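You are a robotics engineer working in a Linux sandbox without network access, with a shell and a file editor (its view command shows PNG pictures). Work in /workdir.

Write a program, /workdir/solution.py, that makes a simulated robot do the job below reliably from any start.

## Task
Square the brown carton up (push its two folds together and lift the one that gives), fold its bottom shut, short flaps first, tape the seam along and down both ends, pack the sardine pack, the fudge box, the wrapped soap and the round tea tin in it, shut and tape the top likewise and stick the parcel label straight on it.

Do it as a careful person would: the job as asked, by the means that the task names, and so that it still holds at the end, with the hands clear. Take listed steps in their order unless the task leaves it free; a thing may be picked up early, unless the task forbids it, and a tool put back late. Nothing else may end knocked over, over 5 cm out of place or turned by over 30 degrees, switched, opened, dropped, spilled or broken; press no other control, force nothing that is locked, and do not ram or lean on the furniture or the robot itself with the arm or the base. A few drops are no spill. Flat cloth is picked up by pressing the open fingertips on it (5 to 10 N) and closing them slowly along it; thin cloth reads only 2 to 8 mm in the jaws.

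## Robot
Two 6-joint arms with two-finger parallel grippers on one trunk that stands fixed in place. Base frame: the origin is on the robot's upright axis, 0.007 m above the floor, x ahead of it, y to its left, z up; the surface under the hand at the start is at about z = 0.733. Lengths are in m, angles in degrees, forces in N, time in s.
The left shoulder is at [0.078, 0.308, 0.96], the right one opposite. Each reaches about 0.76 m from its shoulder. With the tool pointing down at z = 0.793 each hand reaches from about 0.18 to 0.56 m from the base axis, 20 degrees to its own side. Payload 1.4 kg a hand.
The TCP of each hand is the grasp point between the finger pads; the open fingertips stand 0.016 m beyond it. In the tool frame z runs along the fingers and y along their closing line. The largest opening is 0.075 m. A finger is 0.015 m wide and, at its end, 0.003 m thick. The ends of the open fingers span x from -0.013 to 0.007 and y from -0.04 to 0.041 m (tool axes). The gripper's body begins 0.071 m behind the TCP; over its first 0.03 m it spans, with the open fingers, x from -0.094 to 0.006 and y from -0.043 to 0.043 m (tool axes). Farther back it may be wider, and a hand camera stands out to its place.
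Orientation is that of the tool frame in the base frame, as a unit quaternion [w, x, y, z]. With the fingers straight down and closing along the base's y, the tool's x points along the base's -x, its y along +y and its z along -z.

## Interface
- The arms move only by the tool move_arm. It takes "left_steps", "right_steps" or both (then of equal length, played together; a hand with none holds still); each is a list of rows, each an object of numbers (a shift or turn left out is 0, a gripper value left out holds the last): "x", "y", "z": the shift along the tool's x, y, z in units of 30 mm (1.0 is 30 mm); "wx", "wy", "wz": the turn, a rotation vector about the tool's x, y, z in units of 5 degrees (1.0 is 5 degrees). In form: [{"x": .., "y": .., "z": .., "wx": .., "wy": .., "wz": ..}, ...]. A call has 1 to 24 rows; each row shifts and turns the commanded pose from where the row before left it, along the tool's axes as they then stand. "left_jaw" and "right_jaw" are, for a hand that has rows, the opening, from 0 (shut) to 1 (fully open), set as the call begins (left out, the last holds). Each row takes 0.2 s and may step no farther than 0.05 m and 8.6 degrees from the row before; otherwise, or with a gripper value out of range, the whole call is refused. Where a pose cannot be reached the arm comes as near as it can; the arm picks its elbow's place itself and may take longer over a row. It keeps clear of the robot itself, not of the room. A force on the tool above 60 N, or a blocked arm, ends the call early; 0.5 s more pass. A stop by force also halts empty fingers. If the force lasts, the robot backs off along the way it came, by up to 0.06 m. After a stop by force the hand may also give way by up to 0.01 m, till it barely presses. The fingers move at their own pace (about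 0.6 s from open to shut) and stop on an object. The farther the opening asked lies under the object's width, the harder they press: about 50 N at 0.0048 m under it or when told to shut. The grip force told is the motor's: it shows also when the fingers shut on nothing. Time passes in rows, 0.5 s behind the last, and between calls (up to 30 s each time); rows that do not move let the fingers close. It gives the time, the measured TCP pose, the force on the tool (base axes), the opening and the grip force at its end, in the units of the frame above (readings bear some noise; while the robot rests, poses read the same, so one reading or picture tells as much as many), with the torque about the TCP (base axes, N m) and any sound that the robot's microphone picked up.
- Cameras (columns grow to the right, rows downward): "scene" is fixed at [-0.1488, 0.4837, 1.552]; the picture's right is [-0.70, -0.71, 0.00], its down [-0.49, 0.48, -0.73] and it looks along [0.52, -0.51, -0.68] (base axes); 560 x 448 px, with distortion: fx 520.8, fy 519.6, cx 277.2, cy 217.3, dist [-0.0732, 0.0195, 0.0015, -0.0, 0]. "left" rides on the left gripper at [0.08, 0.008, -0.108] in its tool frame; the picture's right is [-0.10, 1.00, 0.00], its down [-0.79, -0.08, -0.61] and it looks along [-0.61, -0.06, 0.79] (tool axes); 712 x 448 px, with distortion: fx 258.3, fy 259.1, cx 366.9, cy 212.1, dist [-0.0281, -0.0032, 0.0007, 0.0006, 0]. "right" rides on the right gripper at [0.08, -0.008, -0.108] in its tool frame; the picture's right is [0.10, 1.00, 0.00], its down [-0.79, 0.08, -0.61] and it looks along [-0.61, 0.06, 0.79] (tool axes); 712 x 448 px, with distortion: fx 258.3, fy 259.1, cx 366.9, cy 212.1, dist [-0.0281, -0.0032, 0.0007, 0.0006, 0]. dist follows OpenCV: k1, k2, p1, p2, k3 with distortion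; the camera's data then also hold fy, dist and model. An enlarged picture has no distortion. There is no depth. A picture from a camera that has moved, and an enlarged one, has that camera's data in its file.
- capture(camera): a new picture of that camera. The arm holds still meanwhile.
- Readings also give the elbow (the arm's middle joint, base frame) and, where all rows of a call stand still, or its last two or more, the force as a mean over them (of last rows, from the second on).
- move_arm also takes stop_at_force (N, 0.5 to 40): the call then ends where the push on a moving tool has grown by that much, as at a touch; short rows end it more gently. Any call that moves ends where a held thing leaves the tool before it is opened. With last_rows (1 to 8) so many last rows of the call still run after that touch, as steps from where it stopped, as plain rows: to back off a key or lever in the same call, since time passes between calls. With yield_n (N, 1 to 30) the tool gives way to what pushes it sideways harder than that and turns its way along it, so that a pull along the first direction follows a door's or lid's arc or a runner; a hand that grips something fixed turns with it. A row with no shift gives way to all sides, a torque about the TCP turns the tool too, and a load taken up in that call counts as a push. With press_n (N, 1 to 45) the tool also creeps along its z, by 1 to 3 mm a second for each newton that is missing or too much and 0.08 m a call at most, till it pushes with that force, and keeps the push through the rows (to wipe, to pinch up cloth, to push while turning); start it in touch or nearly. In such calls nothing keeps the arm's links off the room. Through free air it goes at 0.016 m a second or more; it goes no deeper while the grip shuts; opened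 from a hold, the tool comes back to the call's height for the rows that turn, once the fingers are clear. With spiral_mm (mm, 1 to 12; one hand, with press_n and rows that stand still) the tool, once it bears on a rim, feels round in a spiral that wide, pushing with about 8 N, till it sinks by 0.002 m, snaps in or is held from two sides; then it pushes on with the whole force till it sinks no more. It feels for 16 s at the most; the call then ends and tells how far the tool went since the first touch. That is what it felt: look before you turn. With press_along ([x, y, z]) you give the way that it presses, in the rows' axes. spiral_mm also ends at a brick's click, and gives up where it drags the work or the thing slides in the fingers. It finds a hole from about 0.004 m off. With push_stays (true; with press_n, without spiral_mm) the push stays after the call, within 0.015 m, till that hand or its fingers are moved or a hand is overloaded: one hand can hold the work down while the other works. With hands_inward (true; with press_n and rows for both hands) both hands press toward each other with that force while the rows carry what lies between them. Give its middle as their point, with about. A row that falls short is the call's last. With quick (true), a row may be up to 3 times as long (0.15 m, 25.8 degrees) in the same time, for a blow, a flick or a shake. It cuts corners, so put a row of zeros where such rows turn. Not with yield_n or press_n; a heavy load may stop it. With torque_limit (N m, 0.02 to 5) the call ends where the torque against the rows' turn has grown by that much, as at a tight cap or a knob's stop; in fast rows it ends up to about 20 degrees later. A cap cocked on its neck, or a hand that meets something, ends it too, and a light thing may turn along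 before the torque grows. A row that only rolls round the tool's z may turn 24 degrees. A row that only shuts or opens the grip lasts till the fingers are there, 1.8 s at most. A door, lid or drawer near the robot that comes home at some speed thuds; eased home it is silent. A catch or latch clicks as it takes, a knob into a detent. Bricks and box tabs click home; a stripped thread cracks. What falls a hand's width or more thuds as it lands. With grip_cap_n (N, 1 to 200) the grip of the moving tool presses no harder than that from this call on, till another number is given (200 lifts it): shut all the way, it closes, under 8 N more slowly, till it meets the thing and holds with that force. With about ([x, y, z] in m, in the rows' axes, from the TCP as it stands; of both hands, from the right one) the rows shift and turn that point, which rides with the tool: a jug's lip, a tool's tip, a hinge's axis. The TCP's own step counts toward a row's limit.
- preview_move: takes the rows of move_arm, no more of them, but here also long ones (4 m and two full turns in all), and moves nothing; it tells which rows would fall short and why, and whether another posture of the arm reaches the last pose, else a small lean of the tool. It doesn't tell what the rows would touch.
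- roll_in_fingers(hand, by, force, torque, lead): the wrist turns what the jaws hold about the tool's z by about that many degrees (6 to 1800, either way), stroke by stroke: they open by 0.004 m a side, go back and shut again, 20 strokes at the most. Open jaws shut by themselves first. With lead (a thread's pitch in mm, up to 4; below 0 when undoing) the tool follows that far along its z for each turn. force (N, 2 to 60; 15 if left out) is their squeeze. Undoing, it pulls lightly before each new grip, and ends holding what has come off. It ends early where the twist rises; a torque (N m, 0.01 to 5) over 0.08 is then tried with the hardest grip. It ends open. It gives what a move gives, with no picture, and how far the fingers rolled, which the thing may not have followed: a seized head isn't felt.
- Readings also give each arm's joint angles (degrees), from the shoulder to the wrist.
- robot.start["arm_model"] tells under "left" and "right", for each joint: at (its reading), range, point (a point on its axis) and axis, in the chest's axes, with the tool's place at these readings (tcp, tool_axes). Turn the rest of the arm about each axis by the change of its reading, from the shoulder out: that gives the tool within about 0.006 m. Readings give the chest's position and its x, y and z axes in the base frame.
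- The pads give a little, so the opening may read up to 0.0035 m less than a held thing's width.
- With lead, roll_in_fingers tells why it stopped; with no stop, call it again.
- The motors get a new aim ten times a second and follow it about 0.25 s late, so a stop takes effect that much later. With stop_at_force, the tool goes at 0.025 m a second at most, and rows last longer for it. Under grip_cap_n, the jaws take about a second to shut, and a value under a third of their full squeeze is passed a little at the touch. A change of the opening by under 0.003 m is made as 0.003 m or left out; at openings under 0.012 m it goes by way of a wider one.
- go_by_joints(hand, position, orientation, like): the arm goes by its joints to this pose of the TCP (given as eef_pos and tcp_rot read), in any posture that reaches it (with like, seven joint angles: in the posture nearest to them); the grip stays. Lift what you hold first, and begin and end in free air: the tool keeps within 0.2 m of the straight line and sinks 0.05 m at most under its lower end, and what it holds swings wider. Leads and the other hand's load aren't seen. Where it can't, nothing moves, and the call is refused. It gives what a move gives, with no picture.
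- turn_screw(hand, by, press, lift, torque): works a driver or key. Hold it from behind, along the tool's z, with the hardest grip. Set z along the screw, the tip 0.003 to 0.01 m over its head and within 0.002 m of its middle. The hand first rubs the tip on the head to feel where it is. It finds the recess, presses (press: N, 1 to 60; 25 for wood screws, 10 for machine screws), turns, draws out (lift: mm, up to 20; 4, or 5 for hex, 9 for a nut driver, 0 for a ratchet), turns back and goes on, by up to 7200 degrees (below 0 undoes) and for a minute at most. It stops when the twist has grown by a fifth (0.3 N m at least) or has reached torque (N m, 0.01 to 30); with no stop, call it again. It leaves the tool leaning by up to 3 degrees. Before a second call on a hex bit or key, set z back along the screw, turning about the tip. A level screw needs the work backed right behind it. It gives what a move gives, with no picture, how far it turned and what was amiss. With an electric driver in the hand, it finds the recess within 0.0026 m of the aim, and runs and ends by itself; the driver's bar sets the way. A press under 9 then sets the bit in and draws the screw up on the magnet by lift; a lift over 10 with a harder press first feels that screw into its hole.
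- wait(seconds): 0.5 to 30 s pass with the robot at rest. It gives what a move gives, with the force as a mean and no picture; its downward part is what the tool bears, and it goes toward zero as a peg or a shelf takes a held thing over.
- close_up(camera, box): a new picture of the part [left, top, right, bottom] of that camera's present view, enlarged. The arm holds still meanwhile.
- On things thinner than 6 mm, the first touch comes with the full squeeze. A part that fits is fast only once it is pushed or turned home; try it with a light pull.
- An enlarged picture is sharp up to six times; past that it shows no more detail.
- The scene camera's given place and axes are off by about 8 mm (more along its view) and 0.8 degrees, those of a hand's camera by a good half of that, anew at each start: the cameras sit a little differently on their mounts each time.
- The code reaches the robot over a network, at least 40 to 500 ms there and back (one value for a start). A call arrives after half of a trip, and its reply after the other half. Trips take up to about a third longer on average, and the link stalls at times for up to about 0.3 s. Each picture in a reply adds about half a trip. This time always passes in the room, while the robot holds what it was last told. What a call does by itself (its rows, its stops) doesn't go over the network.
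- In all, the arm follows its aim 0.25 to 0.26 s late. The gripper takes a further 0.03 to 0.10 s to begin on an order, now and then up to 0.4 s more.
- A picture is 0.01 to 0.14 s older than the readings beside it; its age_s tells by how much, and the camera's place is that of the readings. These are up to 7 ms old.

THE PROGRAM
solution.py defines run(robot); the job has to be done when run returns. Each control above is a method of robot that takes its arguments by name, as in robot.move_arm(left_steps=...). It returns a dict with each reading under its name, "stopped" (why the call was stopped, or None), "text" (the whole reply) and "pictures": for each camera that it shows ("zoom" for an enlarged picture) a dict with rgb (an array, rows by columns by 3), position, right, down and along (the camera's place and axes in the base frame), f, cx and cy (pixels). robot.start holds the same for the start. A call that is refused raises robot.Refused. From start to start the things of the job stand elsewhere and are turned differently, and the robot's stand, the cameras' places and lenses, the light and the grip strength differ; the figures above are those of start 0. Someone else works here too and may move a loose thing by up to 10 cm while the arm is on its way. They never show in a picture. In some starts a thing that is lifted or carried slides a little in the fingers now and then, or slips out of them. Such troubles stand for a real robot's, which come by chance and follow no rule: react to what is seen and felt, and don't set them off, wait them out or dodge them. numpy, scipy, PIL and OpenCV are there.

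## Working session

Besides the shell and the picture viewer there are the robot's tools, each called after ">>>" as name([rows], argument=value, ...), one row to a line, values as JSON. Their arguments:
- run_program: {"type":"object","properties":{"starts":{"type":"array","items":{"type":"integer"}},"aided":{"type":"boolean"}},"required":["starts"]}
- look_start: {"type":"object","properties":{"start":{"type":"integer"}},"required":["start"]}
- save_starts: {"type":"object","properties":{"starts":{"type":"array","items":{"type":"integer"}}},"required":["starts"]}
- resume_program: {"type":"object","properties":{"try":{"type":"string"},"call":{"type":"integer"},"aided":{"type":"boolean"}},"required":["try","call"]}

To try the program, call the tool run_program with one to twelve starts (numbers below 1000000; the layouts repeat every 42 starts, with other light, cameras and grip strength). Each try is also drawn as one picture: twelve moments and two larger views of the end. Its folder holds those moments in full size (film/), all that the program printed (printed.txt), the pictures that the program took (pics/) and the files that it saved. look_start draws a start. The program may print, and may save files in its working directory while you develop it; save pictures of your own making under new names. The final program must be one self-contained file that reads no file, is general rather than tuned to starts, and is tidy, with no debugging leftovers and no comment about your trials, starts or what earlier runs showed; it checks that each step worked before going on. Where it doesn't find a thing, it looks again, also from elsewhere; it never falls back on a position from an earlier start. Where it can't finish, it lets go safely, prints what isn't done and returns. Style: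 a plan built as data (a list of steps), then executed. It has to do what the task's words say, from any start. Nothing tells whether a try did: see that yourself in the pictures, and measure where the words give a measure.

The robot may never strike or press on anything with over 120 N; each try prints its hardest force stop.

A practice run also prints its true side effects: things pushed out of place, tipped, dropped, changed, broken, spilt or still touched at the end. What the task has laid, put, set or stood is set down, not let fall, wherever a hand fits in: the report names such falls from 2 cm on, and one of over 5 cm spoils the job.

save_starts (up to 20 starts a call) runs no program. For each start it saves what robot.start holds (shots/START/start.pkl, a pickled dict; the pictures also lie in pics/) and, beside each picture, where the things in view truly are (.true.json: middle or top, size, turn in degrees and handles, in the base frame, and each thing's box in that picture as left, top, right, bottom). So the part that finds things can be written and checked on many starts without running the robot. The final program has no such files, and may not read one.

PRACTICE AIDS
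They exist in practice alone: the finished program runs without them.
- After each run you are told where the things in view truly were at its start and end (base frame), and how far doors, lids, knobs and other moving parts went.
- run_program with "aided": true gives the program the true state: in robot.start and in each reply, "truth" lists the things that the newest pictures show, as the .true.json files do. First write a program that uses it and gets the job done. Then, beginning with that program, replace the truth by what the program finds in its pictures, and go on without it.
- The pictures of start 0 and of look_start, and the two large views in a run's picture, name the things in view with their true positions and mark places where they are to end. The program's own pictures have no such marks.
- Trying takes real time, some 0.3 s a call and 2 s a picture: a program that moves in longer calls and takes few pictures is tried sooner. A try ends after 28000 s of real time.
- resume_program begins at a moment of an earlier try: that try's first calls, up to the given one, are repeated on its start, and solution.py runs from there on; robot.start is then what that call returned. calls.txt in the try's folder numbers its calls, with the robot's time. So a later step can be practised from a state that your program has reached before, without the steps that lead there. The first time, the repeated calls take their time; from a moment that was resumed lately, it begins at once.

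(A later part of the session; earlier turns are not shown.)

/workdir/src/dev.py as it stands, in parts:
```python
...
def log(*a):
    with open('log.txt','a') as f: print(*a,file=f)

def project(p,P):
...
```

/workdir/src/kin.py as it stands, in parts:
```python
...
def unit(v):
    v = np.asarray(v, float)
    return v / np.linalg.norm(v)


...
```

View /workdir/v/a.png

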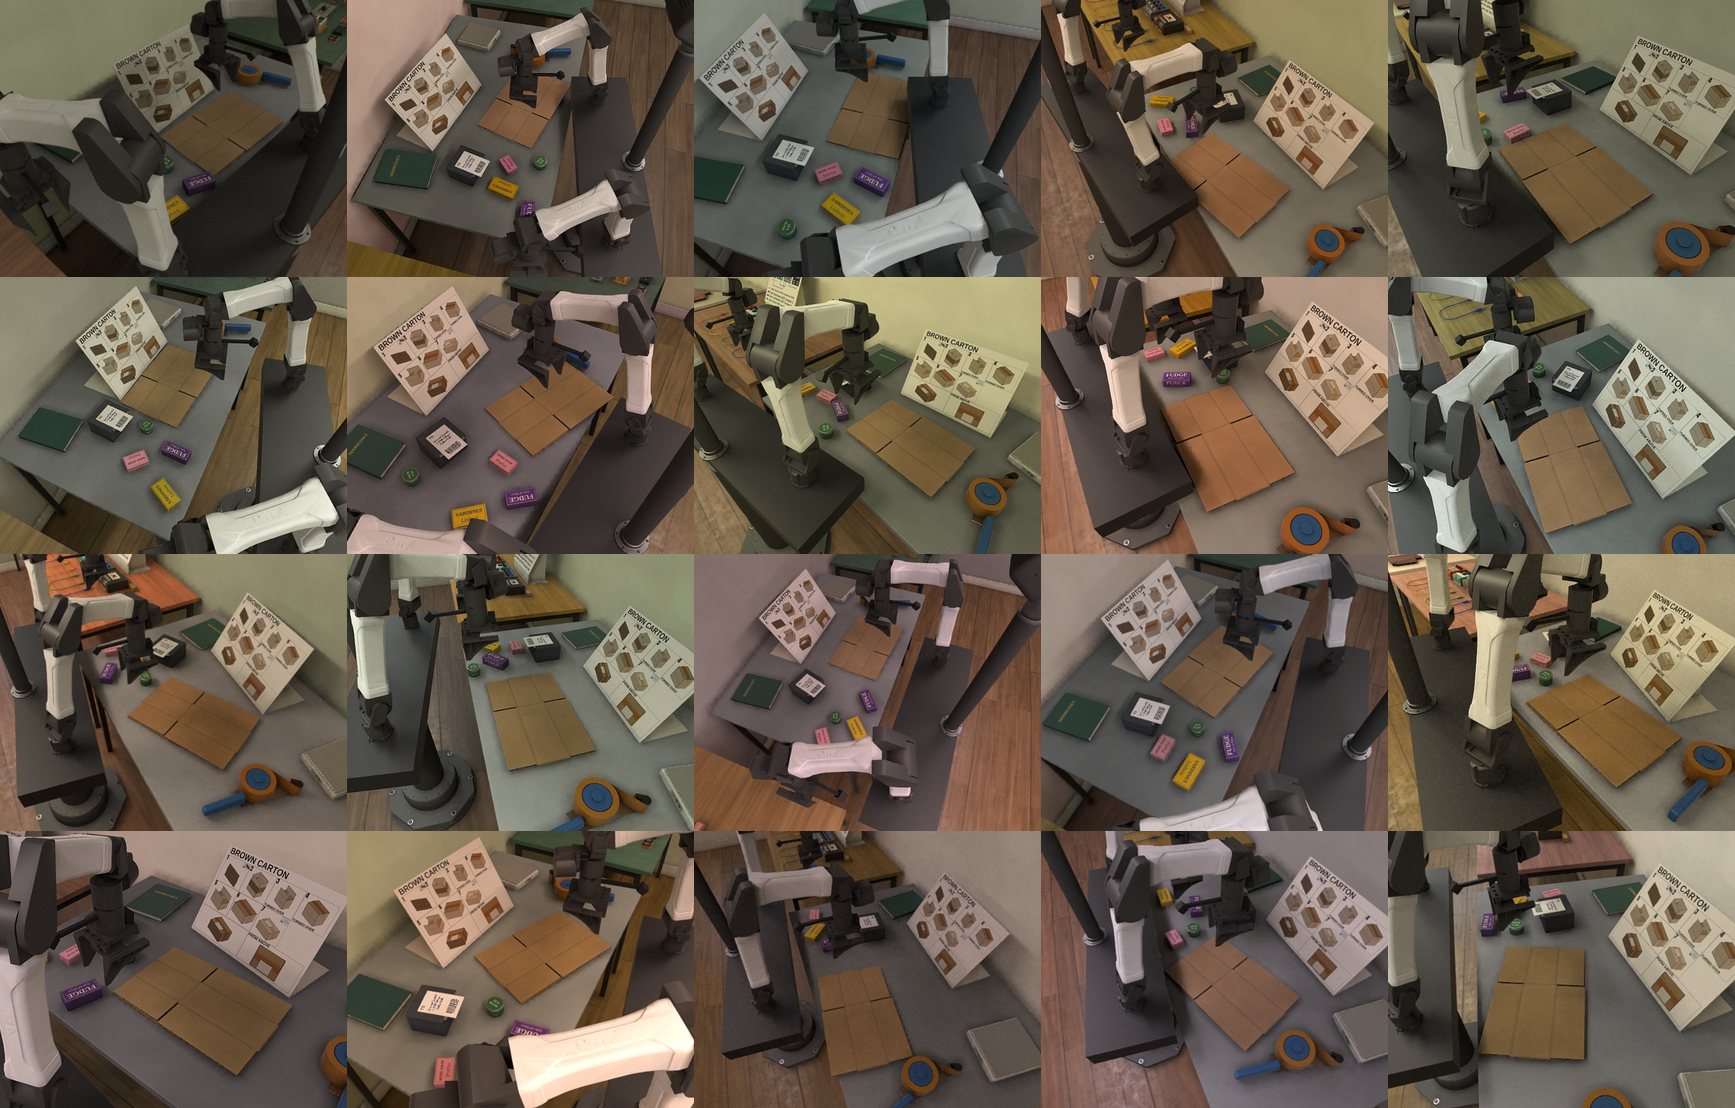

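View /workdir/v/b.png

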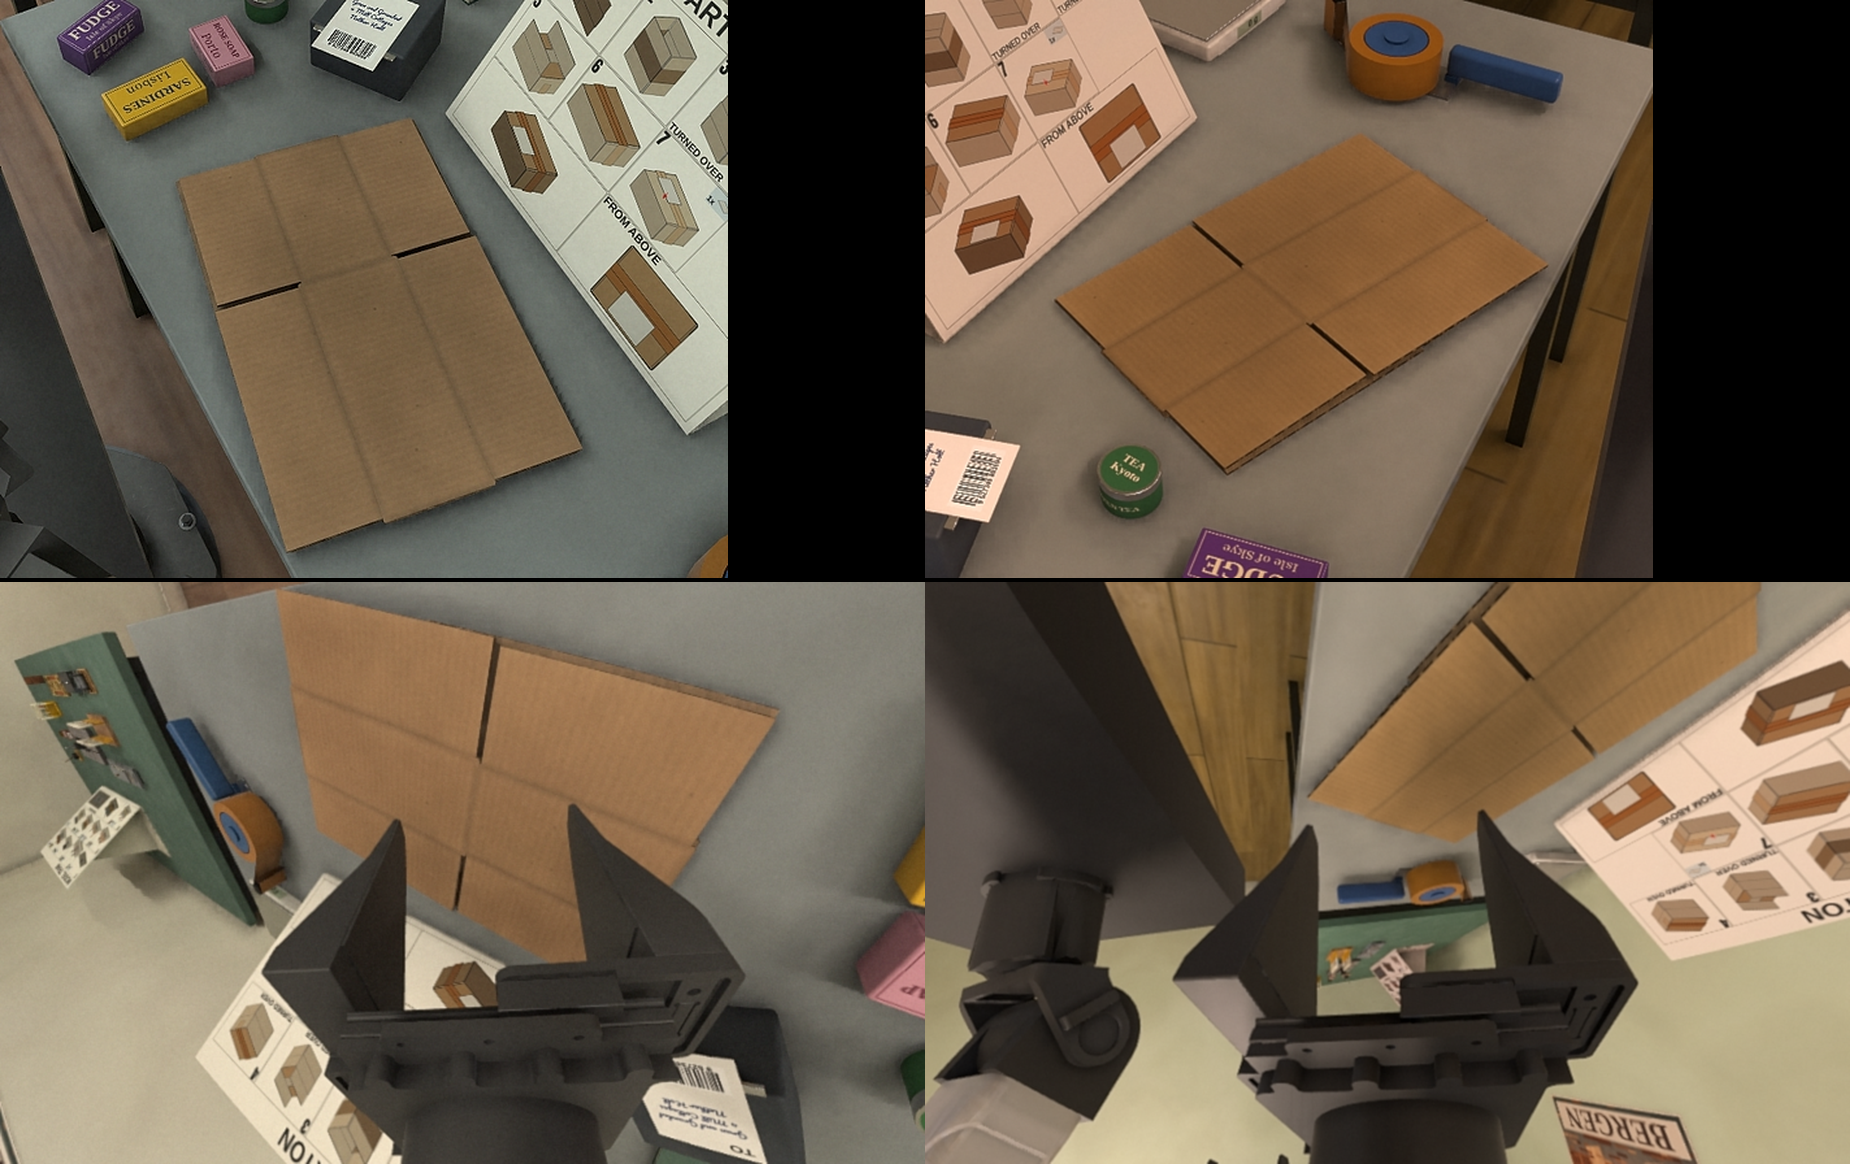

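```bash
cd /workdir && mkdir -p t && cat > t/col.py <<'E'
import sys; sys.path.insert(0,'/workdir/src')
from dev import *
import cv2,glob
def chroma(rgb):
    L=np.log(rgb.astype(np.float32)+6)
    return np.dstack([L[...,0]-L[...,1],L[...,1]-L[...,2],L.mean(-1)])
def grey(C):
    c=C[::4,::4].reshape(-1,3); c=c[c[:,2]>3.2][:,:2]; m=np.array([0.03,0.08])
    for s in (0.12,0.1,0.08,0.07,0.06,0.06):
        w=np.exp(-((c-m)**2).sum(1)/2/s**2); m=w@c/w.sum()
    return m
R={}
for d in sorted(glob.glob('runs/022_start*')):
    T=pickle.load(open(d+'/st11.pkl','rb'))['T']
    for f in sorted(glob.glob(d+'/s0*.pkl')):
        p=pickle.load(open(f,'rb'))['pic']; C=chroma(cv2.GaussianBlur(p['rgb'],(0,0),0.8)); g=grey(C); C[...,:2]-=g
        R.setdefault('grey',[]).append(np.r_[g,np.median(C[...,2])])
        nominal={'sardine pack':(.25,1.3),'fudge box':(.55,-.7),'wrapped soap':(.45,-.15),'round tea tin':(-.55,.4),'back wall':(.3,.38),'blue tape gun':(.55,1.0),'handle':(-.6,-.5)}
        for n,m0 in nominal.items():
            t=T.get(n if n!='handle' else 'blue tape gun')
            if not t or (n=='handle' and 'handles' not in t): continue
            P=np.array(t['centre'] if n!='handle' else t['handles'][0]); z=(P-p['position'])@p['along']
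            if z<0.1: continue
            u,v=project(p,P)[0].astype(int); h=int(p['f']*0.04/z)+10
            if not(h<u<C.shape[1]-h and h<v<C.shape[0]-h): continue
            c=C[v-h:v+h,u-h:u+h].reshape(-1,3); m0=np.array(m0); r=np.hypot(c[:,0],c[:,1])
            s=(r>0.5*np.linalg.norm(m0))&(c[:,:2]@unit(m0)>r*0.93)
            if s.sum()<100: continue
            c=c[s]; R.setdefault(n,[]).append(np.r_[np.median(np.degrees(np.arctan2(c[:,1],c[:,0]))),np.median(r[s]),np.median(c[:,2])-np.median(C[...,2])])
for n,v in R.items():
    print(n,len(v)); print(np.percentile(v,[0,5,50,95,100],axis=0).T.round(2))
E
python3 t/col.py
```

```text
grey 60
[[-0.03 -0.    0.06  0.15  0.18]
 [-0.03  0.02  0.11  0.18  0.24]
 [ 4.01  4.29  4.48  4.63  4.69]]
sardine pack 36
[[76.31 76.81 80.63 83.77 84.51]
 [ 0.89  0.92  1.23  1.53  1.6 ]
 [-0.46 -0.33 -0.03  0.1   0.16]]
blue tape gun 29
[[54.34 56.25 62.92 68.6  69.35]
 [ 0.67  0.73  0.88  1.1   1.14]
 [-0.6  -0.57 -0.42 -0.24 -0.22]]
handle 25
[[-141.08 -139.22 -136.27 -128.8  -126.83]
 [   0.47    0.49    0.57    0.64    0.68]
 [  -0.73   -0.71   -0.51   -0.21   -0.16]]
fudge box 43
[[-62.88 -60.95 -56.93 -54.72 -54.31]
 [  0.49   0.52   0.6    0.64   0.71]
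 [ -0.56  -0.42  -0.12   0.03   0.05]]
wrapped soap 45
[[-26.81 -22.24 -15.61  -2.08  -0.4 ]
 [  0.32   0.33   0.39   0.45   0.47]
 [ -0.12   0.01   0.32   0.48   0.53]]
round tea tin 44
[[132.48 133.23 138.4  143.6  147.47]
 [  0.4    0.42   0.5    0.59   0.63]
 [ -0.96  -0.8   -0.27  -0.07  -0.  ]]
back wall 53
[[41.05 45.04 54.4  62.94 65.68]
 [ 0.28  0.31  0.37  0.46  0.47]
 [-0.23 -0.09  0.03  0.2   0.26]]
```

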